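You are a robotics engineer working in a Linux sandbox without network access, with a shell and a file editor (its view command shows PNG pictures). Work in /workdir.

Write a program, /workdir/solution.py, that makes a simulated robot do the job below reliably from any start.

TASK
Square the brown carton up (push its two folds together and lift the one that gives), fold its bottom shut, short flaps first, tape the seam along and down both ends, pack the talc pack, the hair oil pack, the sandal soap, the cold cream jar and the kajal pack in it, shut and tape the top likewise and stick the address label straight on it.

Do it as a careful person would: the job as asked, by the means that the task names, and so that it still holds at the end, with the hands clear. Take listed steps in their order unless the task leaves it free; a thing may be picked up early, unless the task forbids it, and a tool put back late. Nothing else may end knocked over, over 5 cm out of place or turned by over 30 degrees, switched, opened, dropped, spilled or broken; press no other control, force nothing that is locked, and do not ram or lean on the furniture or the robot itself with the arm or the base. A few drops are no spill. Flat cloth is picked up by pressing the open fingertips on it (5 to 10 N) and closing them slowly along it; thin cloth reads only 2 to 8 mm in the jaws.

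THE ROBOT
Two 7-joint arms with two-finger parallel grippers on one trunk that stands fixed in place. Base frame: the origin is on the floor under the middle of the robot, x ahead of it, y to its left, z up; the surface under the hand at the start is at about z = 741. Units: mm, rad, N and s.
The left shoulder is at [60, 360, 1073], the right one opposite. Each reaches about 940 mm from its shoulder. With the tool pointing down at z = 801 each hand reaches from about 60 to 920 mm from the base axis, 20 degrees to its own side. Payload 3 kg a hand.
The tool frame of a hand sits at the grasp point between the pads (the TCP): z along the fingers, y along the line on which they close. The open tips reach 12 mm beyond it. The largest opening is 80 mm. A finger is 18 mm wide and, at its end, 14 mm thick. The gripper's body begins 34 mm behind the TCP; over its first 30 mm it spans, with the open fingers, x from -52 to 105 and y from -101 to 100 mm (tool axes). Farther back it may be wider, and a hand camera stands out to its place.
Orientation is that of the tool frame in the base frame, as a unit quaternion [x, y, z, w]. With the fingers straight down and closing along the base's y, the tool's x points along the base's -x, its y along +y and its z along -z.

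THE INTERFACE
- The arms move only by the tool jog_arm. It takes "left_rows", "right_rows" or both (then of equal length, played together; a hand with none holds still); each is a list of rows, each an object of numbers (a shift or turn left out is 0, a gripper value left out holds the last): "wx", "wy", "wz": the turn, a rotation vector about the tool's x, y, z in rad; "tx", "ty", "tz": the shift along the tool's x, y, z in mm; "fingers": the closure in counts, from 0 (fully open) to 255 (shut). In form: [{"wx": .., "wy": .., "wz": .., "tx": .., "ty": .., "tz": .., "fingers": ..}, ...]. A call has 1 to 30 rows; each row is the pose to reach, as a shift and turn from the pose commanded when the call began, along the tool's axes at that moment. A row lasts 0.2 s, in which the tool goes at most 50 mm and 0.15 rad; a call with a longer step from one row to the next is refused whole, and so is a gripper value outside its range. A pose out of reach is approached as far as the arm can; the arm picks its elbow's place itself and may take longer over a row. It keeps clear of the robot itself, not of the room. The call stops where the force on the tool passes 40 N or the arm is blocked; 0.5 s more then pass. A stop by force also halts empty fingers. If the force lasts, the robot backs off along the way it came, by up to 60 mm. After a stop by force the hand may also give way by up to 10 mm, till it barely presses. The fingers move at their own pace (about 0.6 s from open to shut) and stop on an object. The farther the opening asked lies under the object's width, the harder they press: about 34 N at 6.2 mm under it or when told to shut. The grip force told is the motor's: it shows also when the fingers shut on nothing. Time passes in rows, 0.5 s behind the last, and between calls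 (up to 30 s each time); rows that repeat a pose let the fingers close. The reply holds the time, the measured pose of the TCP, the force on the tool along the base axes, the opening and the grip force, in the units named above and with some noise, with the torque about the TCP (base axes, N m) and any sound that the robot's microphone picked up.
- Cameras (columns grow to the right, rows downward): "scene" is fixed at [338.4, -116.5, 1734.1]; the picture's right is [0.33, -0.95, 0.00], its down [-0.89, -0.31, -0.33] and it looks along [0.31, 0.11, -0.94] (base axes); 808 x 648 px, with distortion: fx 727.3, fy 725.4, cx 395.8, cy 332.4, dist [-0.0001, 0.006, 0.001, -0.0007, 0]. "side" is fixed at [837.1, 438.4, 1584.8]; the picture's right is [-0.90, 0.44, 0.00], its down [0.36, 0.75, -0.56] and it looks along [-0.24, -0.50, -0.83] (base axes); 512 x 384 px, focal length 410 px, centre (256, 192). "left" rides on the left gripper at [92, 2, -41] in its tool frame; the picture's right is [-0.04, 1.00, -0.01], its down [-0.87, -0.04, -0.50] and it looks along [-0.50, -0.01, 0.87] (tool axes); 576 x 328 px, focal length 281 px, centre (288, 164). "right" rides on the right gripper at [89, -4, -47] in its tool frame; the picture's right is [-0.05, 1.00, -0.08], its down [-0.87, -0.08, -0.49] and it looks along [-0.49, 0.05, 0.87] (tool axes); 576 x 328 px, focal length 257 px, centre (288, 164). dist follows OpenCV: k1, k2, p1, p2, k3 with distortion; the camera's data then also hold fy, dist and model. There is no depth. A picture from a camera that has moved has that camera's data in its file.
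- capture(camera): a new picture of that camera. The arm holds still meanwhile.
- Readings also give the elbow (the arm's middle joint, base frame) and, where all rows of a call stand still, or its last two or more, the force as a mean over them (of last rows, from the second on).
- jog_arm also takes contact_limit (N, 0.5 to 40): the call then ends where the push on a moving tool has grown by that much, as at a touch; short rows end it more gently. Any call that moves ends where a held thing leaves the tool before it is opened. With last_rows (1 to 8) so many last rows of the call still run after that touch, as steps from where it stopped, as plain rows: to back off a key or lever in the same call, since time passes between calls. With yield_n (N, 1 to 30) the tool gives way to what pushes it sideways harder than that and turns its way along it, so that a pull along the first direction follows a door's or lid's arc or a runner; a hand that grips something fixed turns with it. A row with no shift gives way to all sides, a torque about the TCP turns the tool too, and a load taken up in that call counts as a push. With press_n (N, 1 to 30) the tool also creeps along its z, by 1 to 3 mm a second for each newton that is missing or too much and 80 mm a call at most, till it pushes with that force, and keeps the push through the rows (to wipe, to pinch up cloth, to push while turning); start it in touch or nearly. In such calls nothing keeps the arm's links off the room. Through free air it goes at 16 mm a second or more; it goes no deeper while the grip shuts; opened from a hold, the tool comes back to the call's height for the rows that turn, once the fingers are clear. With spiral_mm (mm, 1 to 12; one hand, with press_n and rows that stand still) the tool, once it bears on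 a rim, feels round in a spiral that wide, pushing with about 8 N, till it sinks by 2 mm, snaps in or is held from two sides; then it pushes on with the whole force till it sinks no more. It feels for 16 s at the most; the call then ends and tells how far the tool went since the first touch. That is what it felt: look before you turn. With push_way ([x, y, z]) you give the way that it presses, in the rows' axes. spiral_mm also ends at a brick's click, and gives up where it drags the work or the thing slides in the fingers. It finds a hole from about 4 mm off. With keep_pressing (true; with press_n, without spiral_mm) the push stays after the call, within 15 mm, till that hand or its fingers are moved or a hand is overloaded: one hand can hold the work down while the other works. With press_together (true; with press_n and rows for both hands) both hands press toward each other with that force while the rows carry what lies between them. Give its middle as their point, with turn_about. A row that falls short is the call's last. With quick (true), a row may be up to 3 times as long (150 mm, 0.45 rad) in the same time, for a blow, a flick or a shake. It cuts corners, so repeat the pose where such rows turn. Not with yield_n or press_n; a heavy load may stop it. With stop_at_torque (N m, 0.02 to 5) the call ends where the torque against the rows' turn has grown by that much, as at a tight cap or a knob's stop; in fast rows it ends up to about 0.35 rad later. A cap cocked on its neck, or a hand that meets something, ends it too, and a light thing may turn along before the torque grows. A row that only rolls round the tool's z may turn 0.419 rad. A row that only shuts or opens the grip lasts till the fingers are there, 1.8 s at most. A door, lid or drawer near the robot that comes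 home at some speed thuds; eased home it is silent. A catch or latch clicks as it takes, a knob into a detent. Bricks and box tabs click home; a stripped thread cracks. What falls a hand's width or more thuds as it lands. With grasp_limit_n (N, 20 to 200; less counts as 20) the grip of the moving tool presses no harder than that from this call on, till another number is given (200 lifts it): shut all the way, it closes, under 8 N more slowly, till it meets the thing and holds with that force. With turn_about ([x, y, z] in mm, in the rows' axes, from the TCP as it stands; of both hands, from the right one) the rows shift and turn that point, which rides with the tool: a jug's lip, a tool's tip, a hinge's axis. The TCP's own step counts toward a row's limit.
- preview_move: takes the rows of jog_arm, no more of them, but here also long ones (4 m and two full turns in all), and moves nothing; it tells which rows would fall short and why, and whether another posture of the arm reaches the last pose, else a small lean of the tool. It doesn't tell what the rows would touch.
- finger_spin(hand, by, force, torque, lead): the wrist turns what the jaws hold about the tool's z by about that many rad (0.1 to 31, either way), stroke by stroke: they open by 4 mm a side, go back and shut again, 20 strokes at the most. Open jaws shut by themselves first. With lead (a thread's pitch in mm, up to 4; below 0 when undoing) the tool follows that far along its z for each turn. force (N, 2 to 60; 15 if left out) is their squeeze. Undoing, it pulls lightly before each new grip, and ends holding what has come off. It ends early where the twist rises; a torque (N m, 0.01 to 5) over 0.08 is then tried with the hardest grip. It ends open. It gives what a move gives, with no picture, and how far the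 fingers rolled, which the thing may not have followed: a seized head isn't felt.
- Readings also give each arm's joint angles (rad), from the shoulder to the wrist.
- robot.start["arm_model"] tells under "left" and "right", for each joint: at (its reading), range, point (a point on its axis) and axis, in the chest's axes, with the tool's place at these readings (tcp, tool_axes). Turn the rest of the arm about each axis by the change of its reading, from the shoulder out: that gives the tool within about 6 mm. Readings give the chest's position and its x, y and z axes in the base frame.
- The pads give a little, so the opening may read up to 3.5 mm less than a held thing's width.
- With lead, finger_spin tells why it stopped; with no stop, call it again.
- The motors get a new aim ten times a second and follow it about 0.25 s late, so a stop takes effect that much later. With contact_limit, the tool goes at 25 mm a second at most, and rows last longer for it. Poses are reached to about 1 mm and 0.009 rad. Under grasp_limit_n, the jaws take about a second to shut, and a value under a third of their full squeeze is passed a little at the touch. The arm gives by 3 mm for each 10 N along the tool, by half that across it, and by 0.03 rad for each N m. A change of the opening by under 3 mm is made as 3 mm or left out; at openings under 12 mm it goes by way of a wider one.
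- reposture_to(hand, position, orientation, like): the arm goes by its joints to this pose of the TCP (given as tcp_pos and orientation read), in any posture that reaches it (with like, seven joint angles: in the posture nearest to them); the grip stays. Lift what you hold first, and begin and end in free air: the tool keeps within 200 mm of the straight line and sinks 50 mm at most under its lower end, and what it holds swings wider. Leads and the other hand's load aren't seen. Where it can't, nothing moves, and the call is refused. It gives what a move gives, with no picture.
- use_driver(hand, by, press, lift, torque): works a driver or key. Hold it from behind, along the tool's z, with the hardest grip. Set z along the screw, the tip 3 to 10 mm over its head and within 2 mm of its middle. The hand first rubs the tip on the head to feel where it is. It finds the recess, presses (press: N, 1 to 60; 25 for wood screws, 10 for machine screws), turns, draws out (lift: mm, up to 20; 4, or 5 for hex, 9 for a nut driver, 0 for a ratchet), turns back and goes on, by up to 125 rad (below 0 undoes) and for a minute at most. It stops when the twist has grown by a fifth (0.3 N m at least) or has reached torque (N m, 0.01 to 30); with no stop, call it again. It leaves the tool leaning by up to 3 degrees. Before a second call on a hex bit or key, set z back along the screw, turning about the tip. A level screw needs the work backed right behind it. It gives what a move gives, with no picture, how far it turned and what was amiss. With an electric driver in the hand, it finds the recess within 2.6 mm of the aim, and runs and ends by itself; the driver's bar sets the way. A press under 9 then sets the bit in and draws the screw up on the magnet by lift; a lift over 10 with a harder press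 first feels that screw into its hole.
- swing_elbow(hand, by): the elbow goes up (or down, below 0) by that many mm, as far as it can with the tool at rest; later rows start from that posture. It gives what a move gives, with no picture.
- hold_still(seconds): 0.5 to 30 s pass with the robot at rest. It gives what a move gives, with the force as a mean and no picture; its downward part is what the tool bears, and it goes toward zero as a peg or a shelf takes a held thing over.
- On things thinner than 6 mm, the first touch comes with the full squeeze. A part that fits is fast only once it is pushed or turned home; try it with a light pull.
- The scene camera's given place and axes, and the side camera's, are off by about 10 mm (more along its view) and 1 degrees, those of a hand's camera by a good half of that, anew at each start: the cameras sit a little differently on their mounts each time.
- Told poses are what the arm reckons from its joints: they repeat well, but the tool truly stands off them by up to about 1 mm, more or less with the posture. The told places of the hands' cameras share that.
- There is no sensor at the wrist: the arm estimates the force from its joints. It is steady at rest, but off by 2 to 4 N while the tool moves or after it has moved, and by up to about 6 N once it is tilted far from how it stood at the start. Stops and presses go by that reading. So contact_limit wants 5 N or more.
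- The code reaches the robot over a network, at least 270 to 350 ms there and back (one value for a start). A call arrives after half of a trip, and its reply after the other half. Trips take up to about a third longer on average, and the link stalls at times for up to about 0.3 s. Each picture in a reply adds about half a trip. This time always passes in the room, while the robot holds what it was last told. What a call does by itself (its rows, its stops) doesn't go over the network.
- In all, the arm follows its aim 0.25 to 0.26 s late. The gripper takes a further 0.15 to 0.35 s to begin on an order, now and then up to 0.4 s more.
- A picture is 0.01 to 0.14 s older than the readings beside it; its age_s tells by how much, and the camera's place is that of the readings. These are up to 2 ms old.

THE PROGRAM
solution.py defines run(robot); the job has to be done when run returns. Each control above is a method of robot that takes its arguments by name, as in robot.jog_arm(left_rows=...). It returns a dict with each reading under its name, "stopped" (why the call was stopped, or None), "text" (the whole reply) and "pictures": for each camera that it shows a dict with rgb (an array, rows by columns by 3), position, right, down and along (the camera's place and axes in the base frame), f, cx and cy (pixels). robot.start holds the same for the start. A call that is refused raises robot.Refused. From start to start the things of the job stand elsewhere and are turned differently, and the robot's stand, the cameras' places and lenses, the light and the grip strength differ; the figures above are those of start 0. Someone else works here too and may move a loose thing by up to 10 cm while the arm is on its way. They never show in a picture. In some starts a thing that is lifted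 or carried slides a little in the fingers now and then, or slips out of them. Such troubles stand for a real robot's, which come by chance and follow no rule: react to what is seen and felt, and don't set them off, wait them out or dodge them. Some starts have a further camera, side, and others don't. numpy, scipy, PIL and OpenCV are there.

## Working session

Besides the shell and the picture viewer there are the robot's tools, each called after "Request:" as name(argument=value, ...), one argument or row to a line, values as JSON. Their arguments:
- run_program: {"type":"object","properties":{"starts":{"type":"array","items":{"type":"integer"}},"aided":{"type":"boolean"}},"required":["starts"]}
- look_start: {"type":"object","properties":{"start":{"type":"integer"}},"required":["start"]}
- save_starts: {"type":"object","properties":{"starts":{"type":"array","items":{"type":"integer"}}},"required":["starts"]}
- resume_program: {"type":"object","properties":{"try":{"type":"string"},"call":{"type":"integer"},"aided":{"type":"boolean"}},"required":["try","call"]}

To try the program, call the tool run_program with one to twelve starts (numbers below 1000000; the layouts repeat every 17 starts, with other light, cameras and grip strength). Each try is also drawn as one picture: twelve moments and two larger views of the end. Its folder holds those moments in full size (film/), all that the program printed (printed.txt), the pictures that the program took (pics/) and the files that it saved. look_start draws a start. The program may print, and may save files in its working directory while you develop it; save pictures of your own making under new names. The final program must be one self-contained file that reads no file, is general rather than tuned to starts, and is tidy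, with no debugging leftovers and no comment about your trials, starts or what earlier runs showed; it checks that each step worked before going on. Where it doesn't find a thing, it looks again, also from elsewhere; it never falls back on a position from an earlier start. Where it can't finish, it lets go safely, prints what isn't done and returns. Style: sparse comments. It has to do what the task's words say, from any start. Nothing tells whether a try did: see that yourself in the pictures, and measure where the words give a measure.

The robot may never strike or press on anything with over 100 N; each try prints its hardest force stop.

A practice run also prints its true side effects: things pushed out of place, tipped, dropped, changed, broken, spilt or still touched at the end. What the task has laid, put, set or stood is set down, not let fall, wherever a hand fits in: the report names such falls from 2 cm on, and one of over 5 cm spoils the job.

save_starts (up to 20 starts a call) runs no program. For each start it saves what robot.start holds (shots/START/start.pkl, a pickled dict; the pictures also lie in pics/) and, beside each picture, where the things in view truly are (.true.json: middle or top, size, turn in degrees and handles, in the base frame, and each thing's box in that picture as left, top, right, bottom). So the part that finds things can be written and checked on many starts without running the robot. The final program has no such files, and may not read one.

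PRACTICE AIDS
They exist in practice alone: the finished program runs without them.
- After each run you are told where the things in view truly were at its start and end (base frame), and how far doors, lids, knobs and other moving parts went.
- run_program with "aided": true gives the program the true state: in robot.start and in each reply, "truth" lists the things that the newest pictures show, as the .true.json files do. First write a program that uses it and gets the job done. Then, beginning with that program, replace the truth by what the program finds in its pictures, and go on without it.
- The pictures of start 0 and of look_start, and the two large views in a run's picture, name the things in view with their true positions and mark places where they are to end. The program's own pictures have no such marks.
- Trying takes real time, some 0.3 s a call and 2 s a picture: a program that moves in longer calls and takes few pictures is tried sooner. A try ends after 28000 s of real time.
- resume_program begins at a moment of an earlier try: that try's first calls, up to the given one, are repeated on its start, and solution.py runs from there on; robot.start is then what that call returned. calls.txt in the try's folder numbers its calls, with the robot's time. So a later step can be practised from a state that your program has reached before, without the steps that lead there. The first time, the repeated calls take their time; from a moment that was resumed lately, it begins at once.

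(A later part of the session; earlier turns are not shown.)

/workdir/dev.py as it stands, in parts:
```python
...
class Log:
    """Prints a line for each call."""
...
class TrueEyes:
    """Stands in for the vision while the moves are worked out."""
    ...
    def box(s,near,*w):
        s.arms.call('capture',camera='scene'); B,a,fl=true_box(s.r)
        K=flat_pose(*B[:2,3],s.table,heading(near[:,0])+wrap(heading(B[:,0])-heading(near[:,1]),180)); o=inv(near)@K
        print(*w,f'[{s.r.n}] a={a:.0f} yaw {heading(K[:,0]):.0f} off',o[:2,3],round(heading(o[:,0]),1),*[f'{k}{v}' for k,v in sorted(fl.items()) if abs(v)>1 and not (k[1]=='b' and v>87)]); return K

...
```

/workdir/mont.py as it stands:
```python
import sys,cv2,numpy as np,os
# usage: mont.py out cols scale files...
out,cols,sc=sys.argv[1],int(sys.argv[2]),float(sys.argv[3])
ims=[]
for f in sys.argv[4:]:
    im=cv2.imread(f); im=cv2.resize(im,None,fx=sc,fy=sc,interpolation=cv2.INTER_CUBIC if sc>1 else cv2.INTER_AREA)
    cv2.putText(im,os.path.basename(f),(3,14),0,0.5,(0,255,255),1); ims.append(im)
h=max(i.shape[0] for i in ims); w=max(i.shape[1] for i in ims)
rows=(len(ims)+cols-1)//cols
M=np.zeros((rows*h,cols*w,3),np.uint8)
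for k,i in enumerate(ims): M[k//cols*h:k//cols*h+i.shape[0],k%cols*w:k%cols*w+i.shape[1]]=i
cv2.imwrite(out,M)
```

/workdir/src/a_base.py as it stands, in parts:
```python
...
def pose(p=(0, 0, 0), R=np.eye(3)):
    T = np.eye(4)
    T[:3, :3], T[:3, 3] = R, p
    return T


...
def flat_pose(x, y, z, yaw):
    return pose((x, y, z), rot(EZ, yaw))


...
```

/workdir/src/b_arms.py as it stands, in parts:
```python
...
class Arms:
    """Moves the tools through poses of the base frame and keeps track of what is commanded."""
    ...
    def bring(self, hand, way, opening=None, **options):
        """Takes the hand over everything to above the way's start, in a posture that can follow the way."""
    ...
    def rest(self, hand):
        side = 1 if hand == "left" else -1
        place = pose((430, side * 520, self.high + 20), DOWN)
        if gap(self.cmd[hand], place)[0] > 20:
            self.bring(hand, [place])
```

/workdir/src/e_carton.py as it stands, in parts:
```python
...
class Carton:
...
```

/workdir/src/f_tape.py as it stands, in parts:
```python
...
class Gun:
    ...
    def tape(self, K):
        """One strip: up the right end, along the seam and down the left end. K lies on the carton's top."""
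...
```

View /workdir/v/a.png

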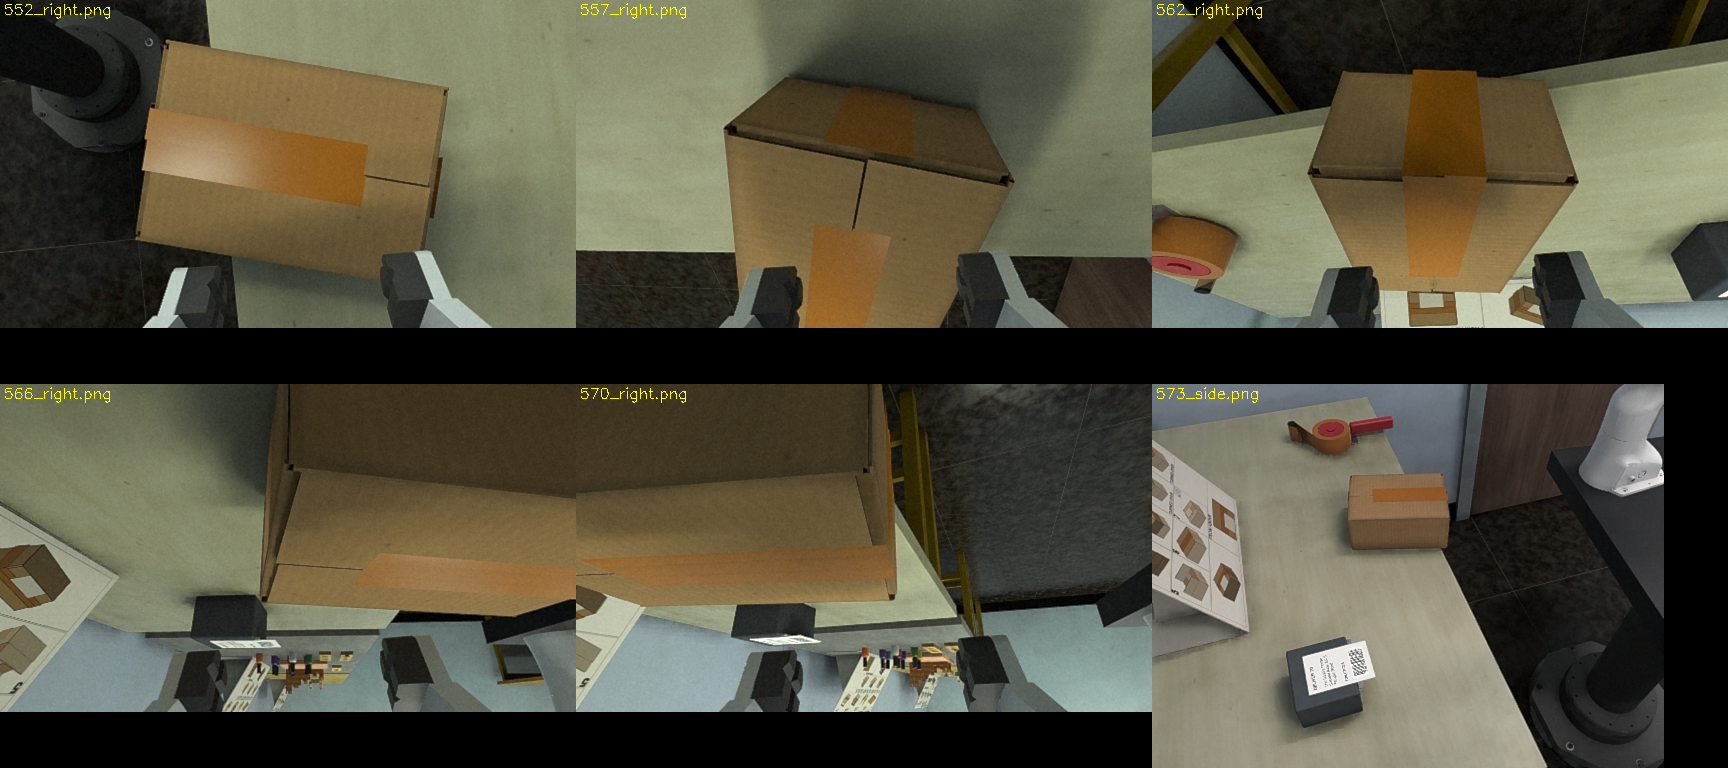

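```bash
cd /workdir && cat > solution.py <<'EOF'
import sys; sys.path.insert(0,'/workdir')
from dev import *
def run(robot):
    robot = Log(robot, 2); A = Arms(robot); E=TrueEyes(A); E.table=733; C=Carton(A,E); G=Gun(A,E)
    C.K=E.box(flat_pose(650,-280,E.table,82)); G.G=flat_pose(650,-690,762,5); robot.frame=C.K@pose((0,0,UPRIGHT)); robot.trace=(14,60)
    call=A.call
    def spy(c,**k):
        r=call(c,**k)
        if c=='jog_arm' and 'left_rows' in k and robot.n>20: call('capture',camera='left'); call('capture',camera='side')
        return r
    A.call=spy
    G.tape(C.K@pose((0,0,UPRIGHT)))
EOF
ls runs/066_start13/pics | head -12 | tr '\n' ' '
```

```text
119_scene.json 119_scene.png 120_scene.json 120_scene.png 132_scene.json 132_scene.png 135_right.json 135_right.png 148_right.json 148_right.png 212_scene.json 212_scene.png 
```

Request:
resume_program(
  try="067_start13",
  call=426,
  aided=true,
)

```text
start 13: the program ran to its end; ended at 1150 s after 65 calls; force stops 0; side effects: none; picture: runs/072_start13/film.png
truly, at the start (base frame, mm): brown carton middle [754.0, -189.0, 735.0], turned -78.0 degrees; talc pack middle [846.0, -1.0, 747.0], turned -8.0 degrees; brown carton inside top [713.0, -198.0, 811.0], turned -78.0 degrees; hair oil pack middle [584.0, 14.0, 750.0], turned 125.0 degrees; sandal soap middle [597.0, 115.0, 746.0], turned 62.0 degrees; cold cream jar middle [683.0, 210.0, 751.0], turned -65.0 degrees; kajal pack middle [746.0, -17.0, 742.0], turned -84.0 degrees; address label middle [827.0, 122.0, 808.0], turned -84.0 degrees; brown carton front bottom flap middle [670.0, -207.0, 735.0], turned to 0.0 degrees (shut 90.0, open 0.0); brown carton left bottom flap middle [666.0, -172.0, 741.0],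 turned to 0.0 degrees (shut 90.0, open 0.0); brown carton back bottom flap middle [701.0, -353.0, 744.0], turned to 0.0 degrees (shut 90.0, open 0.0); brown carton right bottom flap middle [712.0, -387.0, 737.0], turned to -0.0 degrees (shut 90.0, open 0.0); label feeder middle [853.0, 125.0, 770.0], turned -84.0 degrees; brown carton left wall middle [747.0, -155.0, 741.0], turned to 2.0 degrees (shut 90.0, open 0.0); brown carton back wall middle [785.0, -336.0, 744.0], turned to 178.0 degrees (shut 90.0, open 0.0); brown carton left top flap middle [828.0, -138.0, 741.0], turned to 0.0 degrees (shut 90.0, open 0.0)
truly, at the end (base frame, mm): brown carton middle [661.0, -203.0, 783.0], turned -9.0 degrees; address label middle [827.0, 122.0, 808.0], turned -84.0 degrees; brown carton front top flap middle [655.0, -241.0, 831.0], turned to 90.3 degrees (shut 90.0, open 0.0); red tape gun middle [742.0, -665.0, 762.0], turned 5.0 degrees; brown carton left top flap middle [577.0, -267.0, 827.0], turned to 90.0 degrees (shut 90.0, open 0.0); brown carton right top flap middle [723.0, -291.0, 827.0], turned to 90.0 degrees (shut 90.0, open 0.0); brown carton back top flap middle [645.0, -318.0, 831.0], turned to 90.2 degrees (shut 90.0, open 0.0); brown carton left wall middle [540.0, -262.0, 783.0], turned to 89.1 degrees (shut 90.0, open 0.0); brown carton right wall middle [761.0, -297.0, 783.0], turned to 89.1 degrees (shut 90.0, open 0.0); brown carton back wall middle [639.0, -355.0, 783.0], turned to 90.9 degrees (shut 90.0, open 0.0); label feeder middle [853.0, 125.0, 770.0], turned -84.0 degrees
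truly, parts that move: brown carton front bottom flap turns from 90 (shut) to 0 (open) degrees: 0 at the start, 0 to 90 on the way, 90 at the end; brown carton left bottom flap turns from 90 (shut) to 0 (open) degrees: 0 at the start, 0 to 89.7 on the way, 89.7 at the end; brown carton back bottom flap turns from 90 (shut) to 0 (open) degrees: 0 at the start, 0 to 90 on the way, 90 at the end; brown carton right bottom flap turns from 90 (shut) to 0 (open) degrees: -0 at the start, -0 to 89.7 on the way, 89.7 at the end; brown carton left wall turns from 90 (shut) to 0 (open) degrees: 2 at the start, 2 to 89.1 on the way, 89.1 at the end; brown carton back wall turns from 90 (shut) to 0 (open) degrees: 178 at the start, 90.9 to 178 on the way, 90.9 at the end; brown carton left top flap turns from 90 (shut) to 0 (open) degrees: 0 at the start, -34.4 to 104.3 on the way, 90 at the end; brown carton back top flap turns from 90 (shut) to 0 (open) degrees: 0.5 at the start, 0.5 to 90.2 on the way, 90.2 at the end
1 1 8 | a=89 0 -0 -50 yaw90 xz-0 zz90 bt90 ft90 lt90 rt90  rip
 -67:1.4:6[31] L -3 70 15 F -0 -0 20 | R 1 -96 200 F -0 1 8 | a=89 0 -0 -50 yaw90 xz-0 zz90 bt90 ft90 lt90 rt90  rip
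 -48:1.4:7[32] L 63 1 40 F 0 2 0 | R 1 -96 200 F -1 2 10 | a=89 -0 -0 -50 yaw90 xz0 zz90 bt90 ft90 lt90 rt90 
[35] L 64 -0 15 F 1 6 17 | R 1 -96 200 F -0 2 8 | a=89 0 -0 -50 yaw90 xz0 zz90 bt90 ft90 lt90 rt90 
[38] L 64 -0 15 F 1 6 24 | R 1 -96 200 F -0 2 9 | a=89 0 -0 -50 yaw90 xz0 zz90 bt90 ft90 lt90 rt90 
   hold 16.5 [-5.8  2.  24.1]
[41] L 64 -0 15 F 1 6 24 | R 0 -77 200 F -0 -0 10 | a=89 0 -0 -50 yaw90 xz0 zz90 bt90 ft90 lt90 rt90  rip
 -29:1.4:8[42] L 64 -0 15 F 1 6 24 | R 1 -58 200 F 0 0 10 | a=89 0 -0 -50 yaw90 xz0 zz90 bt90 ft90 lt90 rt90  rip
 -10:1.4:9[43] L 64 -0 15 F 1 6 24 | R 1 -30 202 F 1 0 10 | a=89 0 -0 -50 yaw90 xz0 zz90 bt90 ft90 lt90 rt90  rip
 10:1.4:10[44] L 64 -0 15 F 1 6 24 | R 1 4 205 F -2 -0 10 | a=89 0 -0 -50 yaw90 xz0 zz90 bt90 ft90 lt90 rt90  rip
 29:1.4:11[45] L 64 -0 15 F 1 6 24 | R 0 39 206 F -1 0 9 | a=89 0 -0 -50 yaw90 xz0 zz90 bt90 ft90 lt90 rt90  rip
 48:1.4:12[46] L 64 -0 15 F 2 6 25 | R 0 75 206 F -1 -0 9 | a=89 0 -0 -50 yaw90 xz0 zz90 bt90 ft90 lt90 rt90  rip
 67:1.4:13[47] L 64 -0 15 F 1 6 24 | R 0 110 205 F -0 -0 8 | a=89 0 -0 -50 yaw90 xz0 zz90 bt90 ft90 lt90 rt90  rip
 86:1.4:14[48] L 64 -0 15 F 1 5 24 | R 1 141 203 F -0 0 8 | a=89 0 -0 -50 yaw90 xz0 zz90 bt90 ft90 lt90 rt90  rip
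 105:1.4:15[49] L 64 -0 15 F 1 6 24 | R -0 262 142 F -1 1 3 | a=89 0 -0 -50 yaw90 xz0 zz90 bt90 ft90 lt90 rt90 
[50] L 63 -0 15 F 1 6 24 | R 0 279 109 F 0 1 3 | a=89 0 -0 -50 yaw90 xz0 zz90 bt90 ft90 lt90 rt90 
[51] L 63 -0 15 F 1 6 24 | R 0 278 109 F -0 3 2 | a=89 0 -0 -50 yaw90 xz0 zz90 bt90 ft90 lt90 rt90 
[52] L 63 -0 15 F 1 6 24 | R 1 277 109 F -1 6 3 | a=89 0 -0 -50 yaw90 xz0 zz90 bt90 ft90 lt90 rt90  rip
 -9:4.0:16[53] L 63 -0 15 F 1 6 24 | R 0 277 92 F -2 5 3 | a=89 0 -0 -50 yaw90 xz0 zz90 bt90 ft90 lt90 rt90  rip
 -27:4.0:17[54] L 63 -0 15 F 1 6 25 | R 0 277 75 F -1 3 0 | a=89 0 -0 -50 yaw90 xz0 zz90 bt90 ft90 lt90 rt90  rip
 -43:4.0:18[55] L 63 -0 15 F 1 6 24 | R 0 263 75 F -1 4 1 | a=89 0 -0 -50 yaw90 xz0 zz90 bt90 ft90 lt90 rt90  snap, rip
 cut 34[56] L 63 -0 15 F 1 7 24 | R -0 185 260 F -1 1 2 | a=89 0 -0 -50 yaw90 xz0 zz90 bt90 ft90 lt90 rt90  snap
[57] L 63 0 74 F 0 1 1 | R -0 184 260 F -1 1 2 | a=89 0 -0 -50 yaw90 xz0 zz90 bt90 ft90 lt90 rt90 
[60] L 63 -0 75 F 1 1 1 | R -384 -74 217 F 0 1 -4 | a=89 0 -0 -50 yaw90 xz0 zz90 bt90 ft90 lt90 rt90
```

```bash
cd /workdir && head -20 runs/072_start13/printed.txt | cut -c1-150; ls runs/072_start13/pics/*.png | tr '\n' ' '; python3 - <<'EOF'
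import cv2,glob
im=cv2.imread('/workdir/runs/072_start13/film.png'); cv2.imwrite('/workdir/v/b.png',im[600:,70:570])
im=cv2.imread('/workdir/runs/066_start13/pics/212_scene.png'); cv2.imwrite('/workdir/v/c.png',im[250:600,200:700])
EOF
python3 mont.py v/a.png 3 1 $(ls runs/072_start13/pics/*_left.png | sed -n '1p;3p;4p') $(ls runs/072_start13/pics/*_side.png | tail -1) v/b.png v/c.png
```

```text
[1] a=89 yaw 81 off [0.7 0.3] -1.0 bt47 ft47 lt87 rt87
gun not seen ['brown carton', 'talc pack', 'brown carton inside', 'sandal soap', 'cold cream jar', 'kajal pack', 'address label', 'brown carton left t
[14] L -3 70 15 F 0 1 21 | R -395 -106 -71 F -1 -1 0 | a=89 0 -0 -50 yaw90 xz-0 zz90 bt89 ft90 lt90 rt90 
   hold 16.2 [-1.1  0.5 20.7]
[15] L -3 70 15 F 0 1 22 | R -384 -74 218 F -1 0 -4 | a=89 0 -0 -50 yaw90 xz-0 zz90 bt90 ft90 lt90 rt90 
[16] L -3 70 15 F -1 0 21 | R -192 -128 259 F -1 -0 -0 | a=89 0 -0 -50 yaw90 xz-0 zz90 bt90 ft90 lt90 rt90 
[17] L -3 70 15 F -1 -0 20 | R -0 -184 220 F -2 2 1 | a=89 0 -0 -50 yaw90 xz-0 zz90 bt90 ft90 lt90 rt90 
[18] L -3 70 15 F -0 1 21 | R 0 -184 220 F -1 2 1 | a=89 0 -0 -50 yaw90 xz-0 zz90 bt90 ft90 lt90 rt90 
[19] L -3 70 15 F -0 0 21 | R 0 -193 143 F -1 2 2 | a=89 0 -0 -50 yaw90 xz-0 zz90 bt90 ft90 lt90 rt90 
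[20] L -3 70 15 F -0 0 21 | R 0 -173 144 F -1 -2 1 | a=89 0 -0 -50 yaw90 xz-0 zz90 bt90 ft90 lt90 rt90  rip
 -44:1.0:1[21] L -3 70 15 F -0 1 21 | R 0 -174 160 F -0 -2 0 | a=89 0 -0 -50 yaw90 xz-0 zz90 bt90 ft90 lt90 rt90 
[22] L -3 70 15 F -0 0 21 | R 0 -172 160 F 0 -3 1 | a=89 0 -0 -50 yaw90 xz-0 zz90 bt90 ft90 lt90 rt90  rip
 -28:2.5:2[23] L -3 70 15 F 0 1 21 | R 0 -173 179 F -1 -2 2 | a=89 0 -0 -50 yaw90 xz-0 zz90 bt90 ft90 lt90 rt90  rip
 -9:2.5:3[24] L -3 70 15 F -0 0 21 | R 0 -162 202 F -2 1 2 | a=89 0 -0 -50 yaw90 xz-0 zz90 bt90 ft90 lt90 rt90 
[25] L -3 70 15 F -0 0 21 | R -0 -153 200 F -2 -0 2 | a=89 0 -0 -50 yaw90 xz-0 zz90 bt90 ft90 lt90 rt90 
[26] L -3 70 15 F -0 0 21 | R 0 -153 200 F -2 -0 3 | a=89 0 -0 -50 yaw90 xz-0 zz90 bt90 ft90 lt90 rt90 
[27] L -3 70 15 F -0 0 21 | R 0 -153 200 F -2 -0 3 | a=89 0 -0 -50 yaw90 xz-0 zz90 bt90 ft90 lt90 rt90 
[28] L -3 70 15 F -0 -0 20 | R 0 -153 200 F -2 -0 7 | a=89 0 -0 -50 yaw90 xz-0 zz90 bt90 ft90 lt90 rt90  rip
 -105:1.4:4[29] L -3 70 15 F -1 -1 20 | R 1 -134 200 F -1 -0 10 | a=89 0 -0 -50 yaw90 xz-0 zz90 bt90 ft90 lt90 rt90  rip
 -86:1.4:5[30] L -3 70 15 F -1 0 20 | R 1 -115 200 F -1 1 8 | a=89 0 -0 -50 yaw90 xz-0 zz90 bt90 ft90 lt90 rt90  rip
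runs/072_start13/pics/485_scene.png runs/072_start13/pics/486_scene.png runs/072_start13/pics/489_right.png runs/072_start13/pics/520_left.png runs/072_start13/pics/521_side.png runs/072_start13/pics/523_left.png runs/072_start13/pics/524_side.png runs/072_start13/pics/526_left.png runs/072_start13/pics/527_side.png runs/072_start13/pics/545_left.png runs/072_start13/pics/546_side.png 
```

View /workdir/v/a.png

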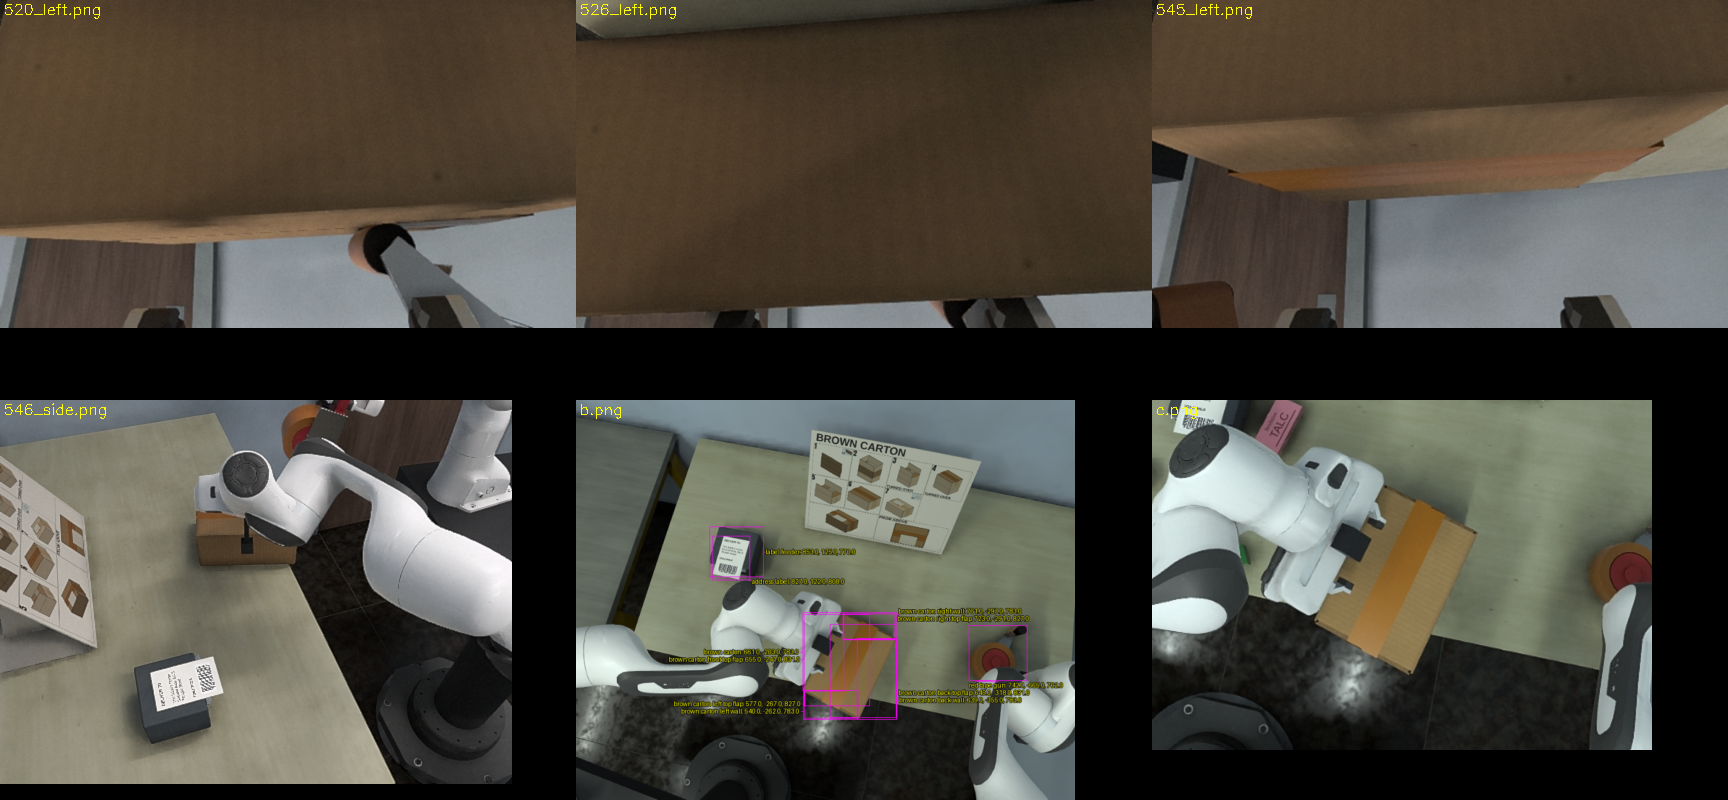

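```bash
cd /workdir && python3 - <<'EOF'
import cv2,glob
f=sorted(glob.glob('/workdir/runs/067_start13/pics/*_scene.png'))[-1]
cv2.imwrite('/workdir/v/c.png',cv2.imread(f)[280:560,250:650])
EOF
```

```text
(no output)
```

View /workdir/v/c.png

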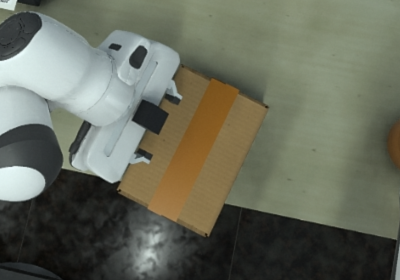

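```bash
cd /workdir; python3 -c "
import cv2,scipy,numpy,sys; print(cv2.__version__,scipy.__version__,numpy.__version__,sys.version, hasattr(cv2,'SIFT_create'))"; python3 mont.py v/a.png 5 0.48 $(for i in 17 18 19 20 21 22 23 24 25 26 27 28 29 30 31 32 33 1 2 3; do echo shots/$i/pics/000_scene.png; done)
```

```text
4.12.0 1.16.1 2.3.5 3.13.15 (main, Aug  5 2026, 12:25:43) [GCC 15.3.0] True
```

View /workdir/v/a.png

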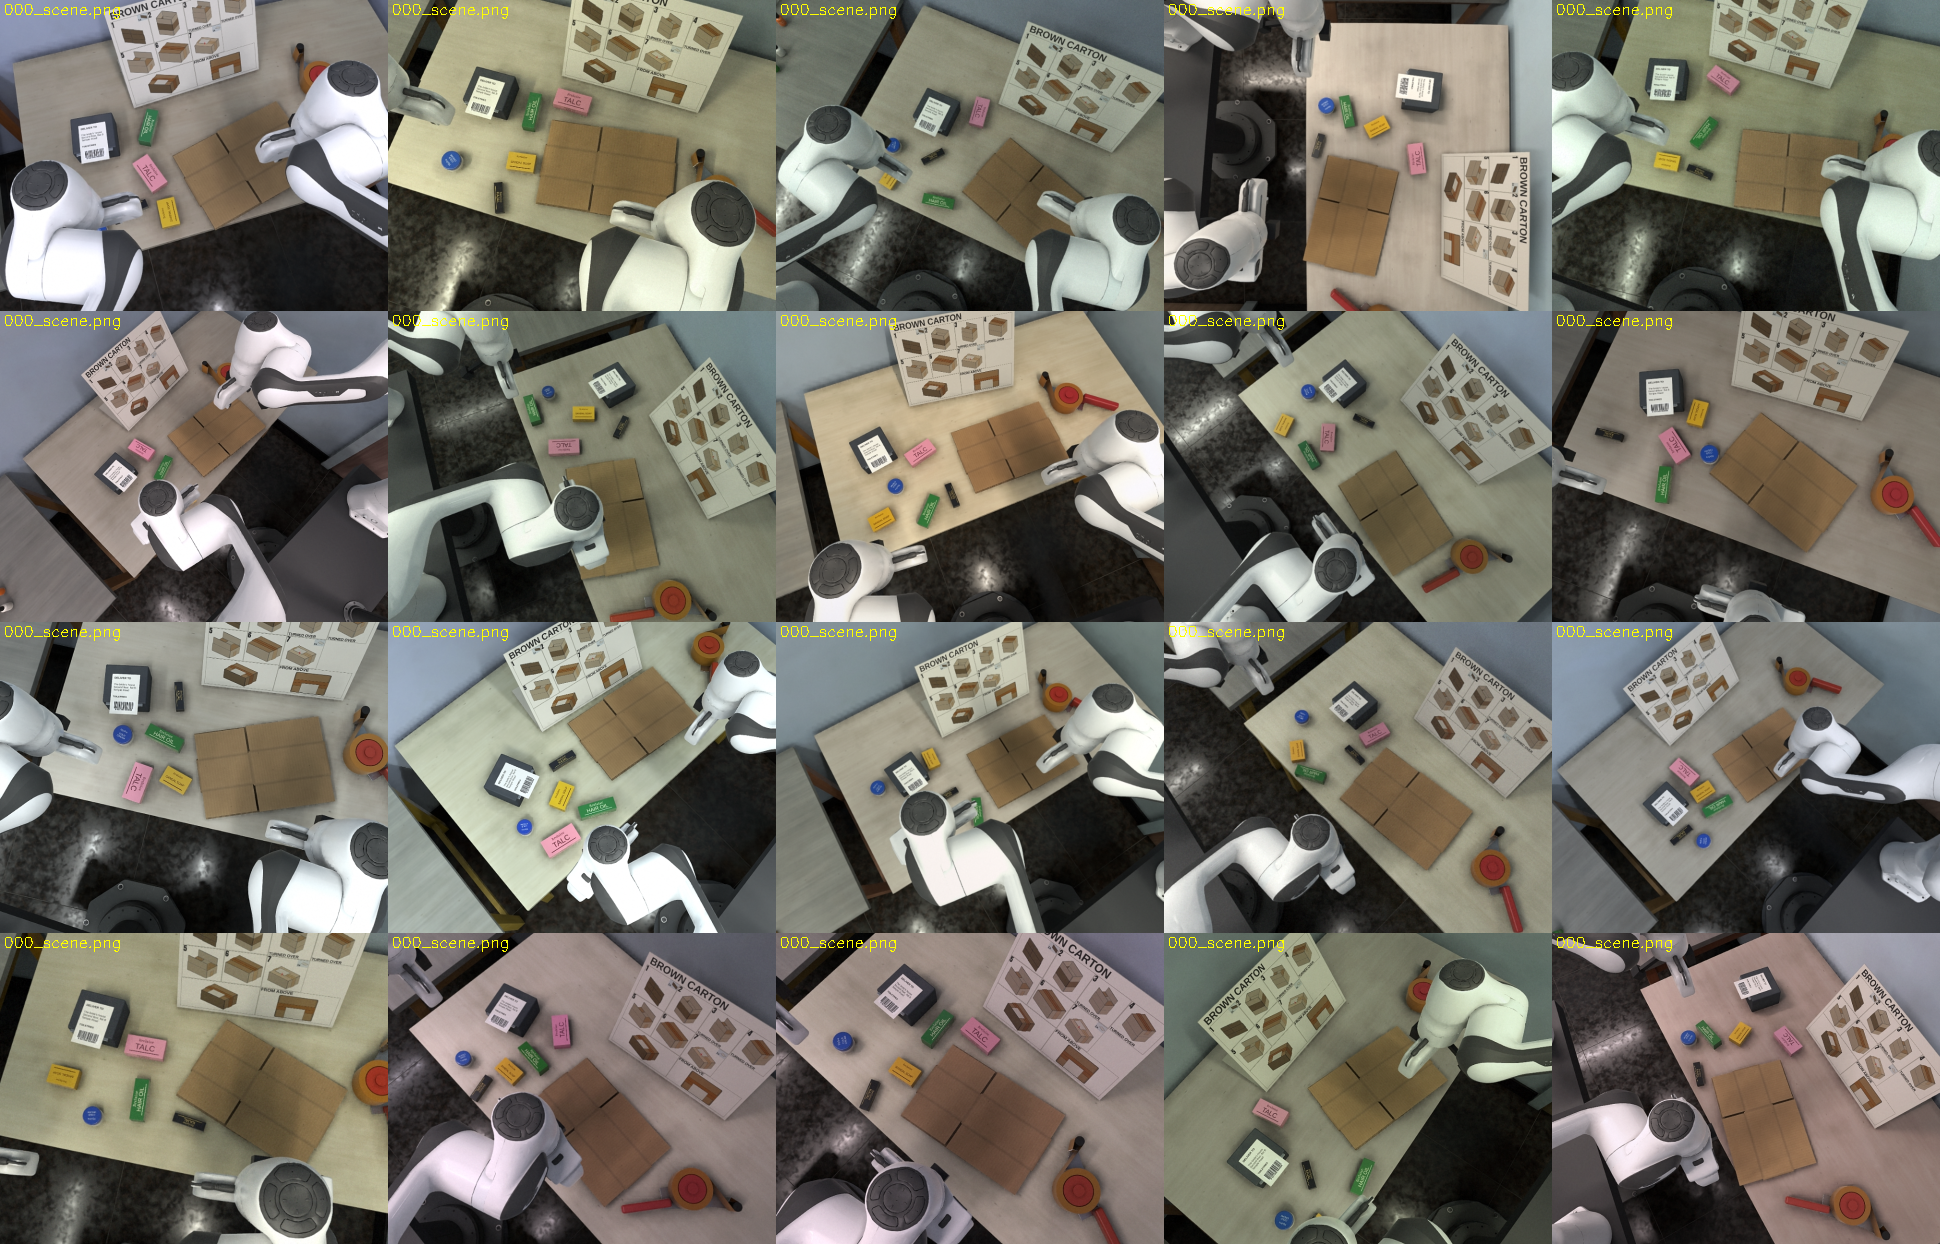

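```bash
cd /workdir
cat > solution.py <<'EOF'
import sys; sys.path.insert(0,'/workdir')
from dev import *
def run(robot):
    robot = Log(robot, 2); A = Arms(robot)
    def at(x,y,head,lean): return flat_pose(x,y,A.high,head)@pose(R=rot(EY,-lean)@aim(-EZ,EX))
    t=time.time()
    A.rest('right')
    for hand,looks in (('left',((640,220,0,30),(640,0,-10,30),(680,300,-90,55),(640,-60,-70,55),(600,150,180,0),(640,0,110,50))),
                       ('right',((640,-620,0,30),(640,-300,0,30),(640,-20,5,30),(620,-200,180,0),(680,-450,90,55),(640,-150,80,55)))):
        for l in looks:
            try: A.bring(hand,[at(*l)],80); A.call('capture',camera=hand); print(hand[0],robot.n,A.last['time_s'],end='; ')
            except Failed as e: print(e)
        A.rest(hand)
    print(round(time.time()-t))
EOF
```

```text
(no output)
```

Request:
run_program(
  starts=[100,103,104,113],
  aided=true,
)

```text
start 100: the program ran to its end; ended at 61 s after 31 calls; force stops 0; side effects: none; picture: runs/073_start100/film.png
truly, at the start (base frame, mm): brown carton middle [790.0, -258.0, 749.0], turned -116.0 degrees; talc pack middle [838.0, -14.0, 762.0], turned -93.0 degrees; brown carton inside top [752.0, -240.0, 826.0], turned -116.0 degrees; hair oil pack middle [698.0, -21.0, 765.0], turned 0.0 degrees; sandal soap middle [735.0, 184.0, 760.0], turned 83.0 degrees; cold cream jar middle [642.0, 89.0, 765.0], turned 98.0 degrees; kajal pack middle [659.0, -151.0, 757.0], turned 79.0 degrees; address label middle [865.0, 118.0, 822.0], turned -98.0 degrees; label feeder middle [890.0, 114.0, 785.0], turned -98.0 degrees; brown carton back bottom flap middle [647.0, -356.0, 758.0], turned to 0.0 degrees (shut 90.0, open 0.0); brown carton right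 bottom flap middle [635.0, -389.0, 751.0], turned to -0.0 degrees (shut 90.0, open 0.0); brown carton front bottom flap middle [713.0, -221.0, 749.0], turned to 0.0 degrees (shut 90.0, open 0.0); brown carton left bottom flap middle [731.0, -191.0, 755.0], turned to 0.0 degrees (shut 90.0, open 0.0); brown carton back wall middle [725.0, -393.0, 758.0], turned to 178.0 degrees (shut 90.0, open 0.0); brown carton right wall middle [710.0, -425.0, 751.0], turned to 2.0 degrees (shut 90.0, open 0.0); brown carton left wall middle [806.0, -227.0, 755.0], turned to 2.0 degrees (shut 90.0, open 0.0)
truly, at the end (base frame, mm): brown carton middle [790.0, -258.0, 749.0], turned -116.0 degrees; talc pack middle [838.0, -14.0, 762.0], turned -93.0 degrees; brown carton inside top [752.0, -240.0, 826.0], turned -116.0 degrees; hair oil pack middle [698.0, -21.0, 765.0], turned 0.0 degrees; sandal soap middle [735.0, 184.0, 760.0], turned 83.0 degrees; cold cream jar middle [642.0, 89.0, 765.0], turned 98.0 degrees; kajal pack middle [659.0, -151.0, 757.0], turned 79.0 degrees; address label middle [865.0, 118.0, 822.0], turned -98.0 degrees; brown carton right bottom flap middle [635.0, -389.0, 751.0], turned to -0.0 degrees (shut 90.0, open 0.0); brown carton back bottom flap middle [647.0, -356.0, 758.0], turned to 0.0 degrees (shut 90.0, open 0.0); brown carton right wall middle [710.0, -425.0, 751.0], turned to 2.0 degrees (shut 90.0, open 0.0); brown carton back wall middle [725.0, -393.0, 758.0], turned to 178.0 degrees (shut 90.0, open 0.0)
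truly, parts that move: brown carton back bottom flap turns from 90 (shut) to 0 (open) degrees: 0 at the start, 0 to 0 on the way, 0 at the end; brown carton right bottom flap turns from 90 (shut) to 0 (open) degrees: -0 at the start, -0 to -0 on the way, -0 at the end; brown carton front bottom flap turns from 90 (shut) to 0 (open) degrees: 0 at the start, 0 to 0 on the way, 0 at the end; brown carton left bottom flap turns from 90 (shut) to 0 (open) degrees: 0 at the start, 0 to 0 on the way, 0 at the end; brown carton back wall turns from 90 (shut) to 0 (open) degrees: 178 at the start, 178 to 178 on the way, 178 at the end; brown carton right wall turns from 90 (shut) to 0 (open) degrees: 2 at the start, 2 to 2 on the way, 2 at the end; brown carton left wall turns from 90 (shut) to 0 (open) degrees: 2 at the start, 2 to 2 on the way, 2 at the end; brown carton left top flap turns from 90 (shut) to 0 (open) degrees: 0 at the start, 0 to 0 on the way, 0 at the end
l 6 10.8; l 8 13.2; l 11 20.3; l 13 23.5; l 15 27.8; the left hand can't reach [ 640.    0. 1051.]
r 19 37.2; r 21 40.2; r 23 42.9; r 26 50.4; r 28 54.3; r 30 57.0; 33

start 103: the program ran to its end; ended at 60 s after 31 calls; force stops 0; side effects: none; picture: runs/073_start103/film.png
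truly, at the start (base frame, mm): brown carton middle [730.0, -171.0, 732.0], turned -84.0 degrees; talc pack middle [906.0, -96.0, 745.0], turned -91.0 degrees; brown carton inside top [688.0, -176.0, 809.0], turned -84.0 degrees; hair oil pack middle [843.0, 7.0, 748.0], turned 5.0 degrees; sandal soap middle [692.0, -9.0, 744.0], turned -82.0 degrees; cold cream jar middle [642.0, 178.0, 748.0], turned 56.0 degrees; kajal pack middle [582.0, 21.0, 740.0], turned -159.0 degrees; address label middle [830.0, 134.0, 805.0], turned -91.0 degrees; brown carton back bottom flap middle [661.0, -329.0, 741.0], turned to 0.0 degrees (shut 90.0, open 0.0); brown carton right bottom flap middle [668.0, -364.0, 735.0], turned to -0.0 degrees (shut 90.0, open 0.0); brown carton front bottom flap middle [644.0, -180.0, 732.0], turned to 0.0 degrees (shut 90.0, open 0.0); label feeder middle [856.0, 133.0, 768.0], turned -91.0 degrees; brown carton left bottom flap middle [644.0, -145.0, 739.0], turned to 0.0 degrees (shut 90.0, open 0.0); brown carton back wall middle [747.0, -320.0, 741.0], turned to 178.0 degrees (shut 90.0, open 0.0); brown carton right wall middle [750.0, -355.0, 735.0], turned to 2.0 degrees (shut 90.0, open 0.0); brown carton left wall middle [726.0, -136.0, 739.0], turned to 2.0 degrees (shut 90.0, open 0.0)
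truly, at the end (base frame, mm): brown carton middle [730.0, -171.0, 732.0], turned -84.0 degrees; talc pack middle [906.0, -96.0, 745.0], turned -91.0 degrees; brown carton inside top [688.0, -176.0, 809.0], turned -84.0 degrees; hair oil pack middle [843.0, 7.0, 748.0], turned 5.0 degrees; sandal soap middle [692.0, -9.0, 744.0], turned -82.0 degrees; cold cream jar middle [642.0, 178.0, 748.0], turned 56.0 degrees; kajal pack middle [582.0, 21.0, 740.0], turned -159.0 degrees; address label middle [830.0, 134.0, 805.0], turned -91.0 degrees; brown carton right bottom flap middle [668.0, -364.0, 735.0], turned to -0.0 degrees (shut 90.0, open 0.0); red tape gun middle [734.0, -583.0, 759.0], turned 65.0 degrees; brown carton back bottom flap middle [661.0, -329.0, 741.0], turned to 0.0 degrees (shut 90.0, open 0.0)
truly, parts that move: brown carton back bottom flap turns from 90 (shut) to 0 (open) degrees: 0 at the start, 0 to 0 on the way, 0 at the end; brown carton right bottom flap turns from 90 (shut) to 0 (open) degrees: -0 at the start, -0 to -0 on the way, -0 at the end; brown carton front bottom flap turns from 90 (shut) to 0 (open) degrees: 0 at the start, 0 to 0 on the way, 0 at the end; brown carton left bottom flap turns from 90 (shut) to 0 (open) degrees: 0 at the start, 0 to 0 on the way, 0 at the end; brown carton back wall turns from 90 (shut) to 0 (open) degrees: 178 at the start, 178 to 178 on the way, 178 at the end; brown carton right wall turns from 90 (shut) to 0 (open) degrees: 2 at the start, 2 to 2 on the way, 2 at the end; brown carton left wall turns from 90 (shut) to 0 (open) degrees: 2 at the start, 2 to 2 on the way, 2 at the end; brown carton left top flap turns from 90 (shut) to 0 (open) degrees: 0 at the start, 0 to 0 on the way,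 0 at the end
l 6 10.0; l 8 12.4; l 11 19.4; l 13 22.4; l 15 26.8; the left hand can't reach [ 640.    0. 1051.]
r 19 36.9; r 21 39.8; r 23 42.4; r 26 49.1; r 28 53.0; r 30 55.7; 31

start 104: the program ran to its end; ended at 63 s after 31 calls; force stops 0; side effects: none; picture: runs/073_start104/film.png
truly, at the start (base frame, mm): brown carton middle [727.0, -17.0, 732.0], turned -100.0 degrees; talc pack middle [886.0, 201.0, 744.0], turned -164.0 degrees; brown carton inside top [685.0, -10.0, 809.0], turned -100.0 degrees; hair oil pack middle [556.0, 155.0, 747.0], turned -70.0 degrees; sandal soap middle [542.0, 331.0, 743.0], turned 0.0 degrees; cold cream jar middle [632.0, 384.0, 748.0], turned 25.0 degrees; kajal pack middle [672.0, 253.0, 740.0], turned 150.0 degrees; address label middle [774.0, 313.0, 805.0], turned -83.0 degrees; brown carton back bottom flap middle [616.0, -150.0, 741.0], turned to 0.0 degrees (shut 90.0, open 0.0); brown carton right bottom flap middle [614.0, -185.0, 735.0], turned to -0.0 degrees (shut 90.0, open 0.0); brown carton back wall middle [701.0, -165.0, 741.0], turned to 178.0 degrees (shut 90.0, open 0.0); brown carton right wall middle [695.0, -200.0, 735.0], turned to 2.0 degrees (shut 90.0, open 0.0); brown carton front bottom flap middle [642.0, -3.0, 732.0], turned to 0.0 degrees (shut 90.0, open 0.0); brown carton left bottom flap middle [652.0, 31.0, 739.0], turned to 0.0 degrees (shut 90.0, open 0.0); brown carton left wall middle [733.0, 17.0, 739.0], turned to 2.0 degrees (shut 90.0, open 0.0); brown carton back top flap middle [786.0, -180.0, 741.0], turned to 0.0 degrees (shut 90.0, open 0.0)
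truly, at the end (base frame, mm): brown carton middle [727.0, -17.0, 732.0], turned -100.0 degrees; talc pack middle [886.0, 201.0, 744.0], turned -164.0 degrees; brown carton inside top [685.0, -10.0, 809.0], turned -100.0 degrees; hair oil pack middle [556.0, 155.0, 747.0], turned -70.0 degrees; sandal soap middle [542.0, 331.0, 743.0], turned 0.0 degrees; cold cream jar middle [632.0, 384.0, 748.0], turned 25.0 degrees; kajal pack middle [672.0, 253.0, 740.0], turned 150.0 degrees; address label middle [774.0, 313.0, 805.0], turned -83.0 degrees
truly, parts that move: brown carton back bottom flap turns from 90 (shut) to 0 (open) degrees: 0 at the start, 0 to 0 on the way, 0 at the end; brown carton right bottom flap turns from 90 (shut) to 0 (open) degrees: -0 at the start, -0 to -0 on the way, -0 at the end; brown carton back wall turns from 90 (shut) to 0 (open) degrees: 178 at the start, 178 to 178 on the way, 178 at the end; brown carton right wall turns from 90 (shut) to 0 (open) degrees: 2 at the start, 2 to 2 on the way, 2 at the end; brown carton front bottom flap turns from 90 (shut) to 0 (open) degrees: 0 at the start, 0 to 0 on the way, 0 at the end; brown carton left bottom flap turns from 90 (shut) to 0 (open) degrees: 0 at the start, 0 to 0 on the way, 0 at the end; brown carton left wall turns from 90 (shut) to 0 (open) degrees: 2 at the start, 2 to 2 on the way, 2 at the end; brown carton back top flap turns from 90 (shut) to 0 (open) degrees: 0 at the start, 0 to 0 on the way, 0 at the end
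l 6 11.4; l 8 13.7; l 11 20.9; l 13 24.0; l 15 28.2; the left hand can't reach [ 640.    0. 1051.]
r 19 37.9; r 21 41.6; r 23 45.0; r 26 52.5; r 28 56.4; r 30 59.1; 33

start 113: the program ran to its end; ended at 59 s after 30 calls; force stops 0; side effects: none; picture: runs/073_start113/film.png
truly, at the start (base frame, mm): brown carton middle [766.0, -186.0, 735.0], turned -102.0 degrees; talc pack middle [652.0, 193.0, 749.0], turned -105.0 degrees; brown carton inside top [724.0, -178.0, 812.0], turned -102.0 degrees; hair oil pack middle [638.0, 47.0, 752.0], turned -121.0 degrees; sandal soap middle [746.0, 90.0, 748.0], turned -70.0 degrees; cold cream jar middle [760.0, 238.0, 751.0], turned 52.0 degrees; kajal pack middle [826.0, 2.0, 744.0], turned -104.0 degrees; address label middle [865.0, 155.0, 809.0], turned -71.0 degrees; brown carton back bottom flap middle [650.0, -315.0, 745.0], turned to 0.0 degrees (shut 90.0, open 0.0); brown carton right bottom flap middle [647.0, -351.0, 738.0], turned to -0.0 degrees (shut 90.0, open 0.0); brown carton front bottom flap middle [681.0, -169.0, 735.0], turned to 0.0 degrees (shut 90.0, open 0.0); brown carton left bottom flap middle [692.0, -135.0, 742.0], turned to 0.0 degrees (shut 90.0, open 0.0); brown carton back wall middle [735.0, -333.0, 745.0], turned to 178.0 degrees (shut 90.0, open 0.0); brown carton left wall middle [773.0, -152.0, 742.0], turned to 2.0 degrees (shut 90.0, open 0.0); brown carton back top flap middle [819.0, -351.0, 745.0], turned to 0.0 degrees (shut 90.0, open 0.0)
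truly, at the end (base frame, mm): brown carton middle [766.0, -186.0, 735.0], turned -102.0 degrees; talc pack middle [652.0, 193.0, 749.0], turned -105.0 degrees; brown carton inside top [724.0, -178.0, 812.0], turned -102.0 degrees; hair oil pack middle [638.0, 47.0, 752.0], turned -121.0 degrees; sandal soap middle [746.0, 90.0, 748.0], turned -70.0 degrees; cold cream jar middle [760.0, 238.0, 751.0], turned 52.0 degrees; kajal pack middle [826.0, 2.0, 744.0], turned -104.0 degrees; address label middle [865.0, 155.0, 809.0], turned -71.0 degrees; brown carton right bottom flap middle [647.0, -351.0, 738.0], turned to -0.0 degrees (shut 90.0, open 0.0); red tape gun middle [703.0, -613.0, 763.0], turned -56.0 degrees; brown carton back bottom flap middle [650.0, -315.0, 745.0], turned to 0.0 degrees (shut 90.0, open 0.0)
truly, parts that move: brown carton back bottom flap turns from 90 (shut) to 0 (open) degrees: 0 at the start, 0 to 0 on the way, 0 at the end; brown carton right bottom flap turns from 90 (shut) to 0 (open) degrees: -0 at the start, -0 to -0 on the way, -0 at the end; brown carton front bottom flap turns from 90 (shut) to 0 (open) degrees: 0 at the start, 0 to 0 on the way, 0 at the end; brown carton left bottom flap turns from 90 (shut) to 0 (open) degrees: 0 at the start, 0 to 0 on the way, 0 at the end; brown carton back wall turns from 90 (shut) to 0 (open) degrees: 178 at the start, 178 to 178 on the way, 178 at the end; brown carton left wall turns from 90 (shut) to 0 (open) degrees: 2 at the start, 2 to 2 on the way, 2 at the end; brown carton back top flap turns from 90 (shut) to 0 (open) degrees: 0 at the start, 0 to 0 on the way, 0 at the end; brown carton left top flap turns from 90 (shut) to 0 (open) degrees: 0 at the start, 0 to 0 on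 the way, 0 at the end
l 5 9.0; l 7 11.2; l 10 18.3; l 12 21.5; l 14 25.9; the left hand can't reach [ 640.    0. 1051.]
r 18 36.0; r 20 38.9; r 22 41.6; r 25 48.3; r 27 52.1; r 29 55.0; 31
```

```bash
ls /workdir/runs | tail -4
```

```text
073_start100
073_start103
073_start104
073_start113
```

```bash
cd /workdir; python3 mont.py v/a.png 3 1 $(ls runs/073_start104/pics/*.png | grep -v /000_)
```

```text
(no output)
```

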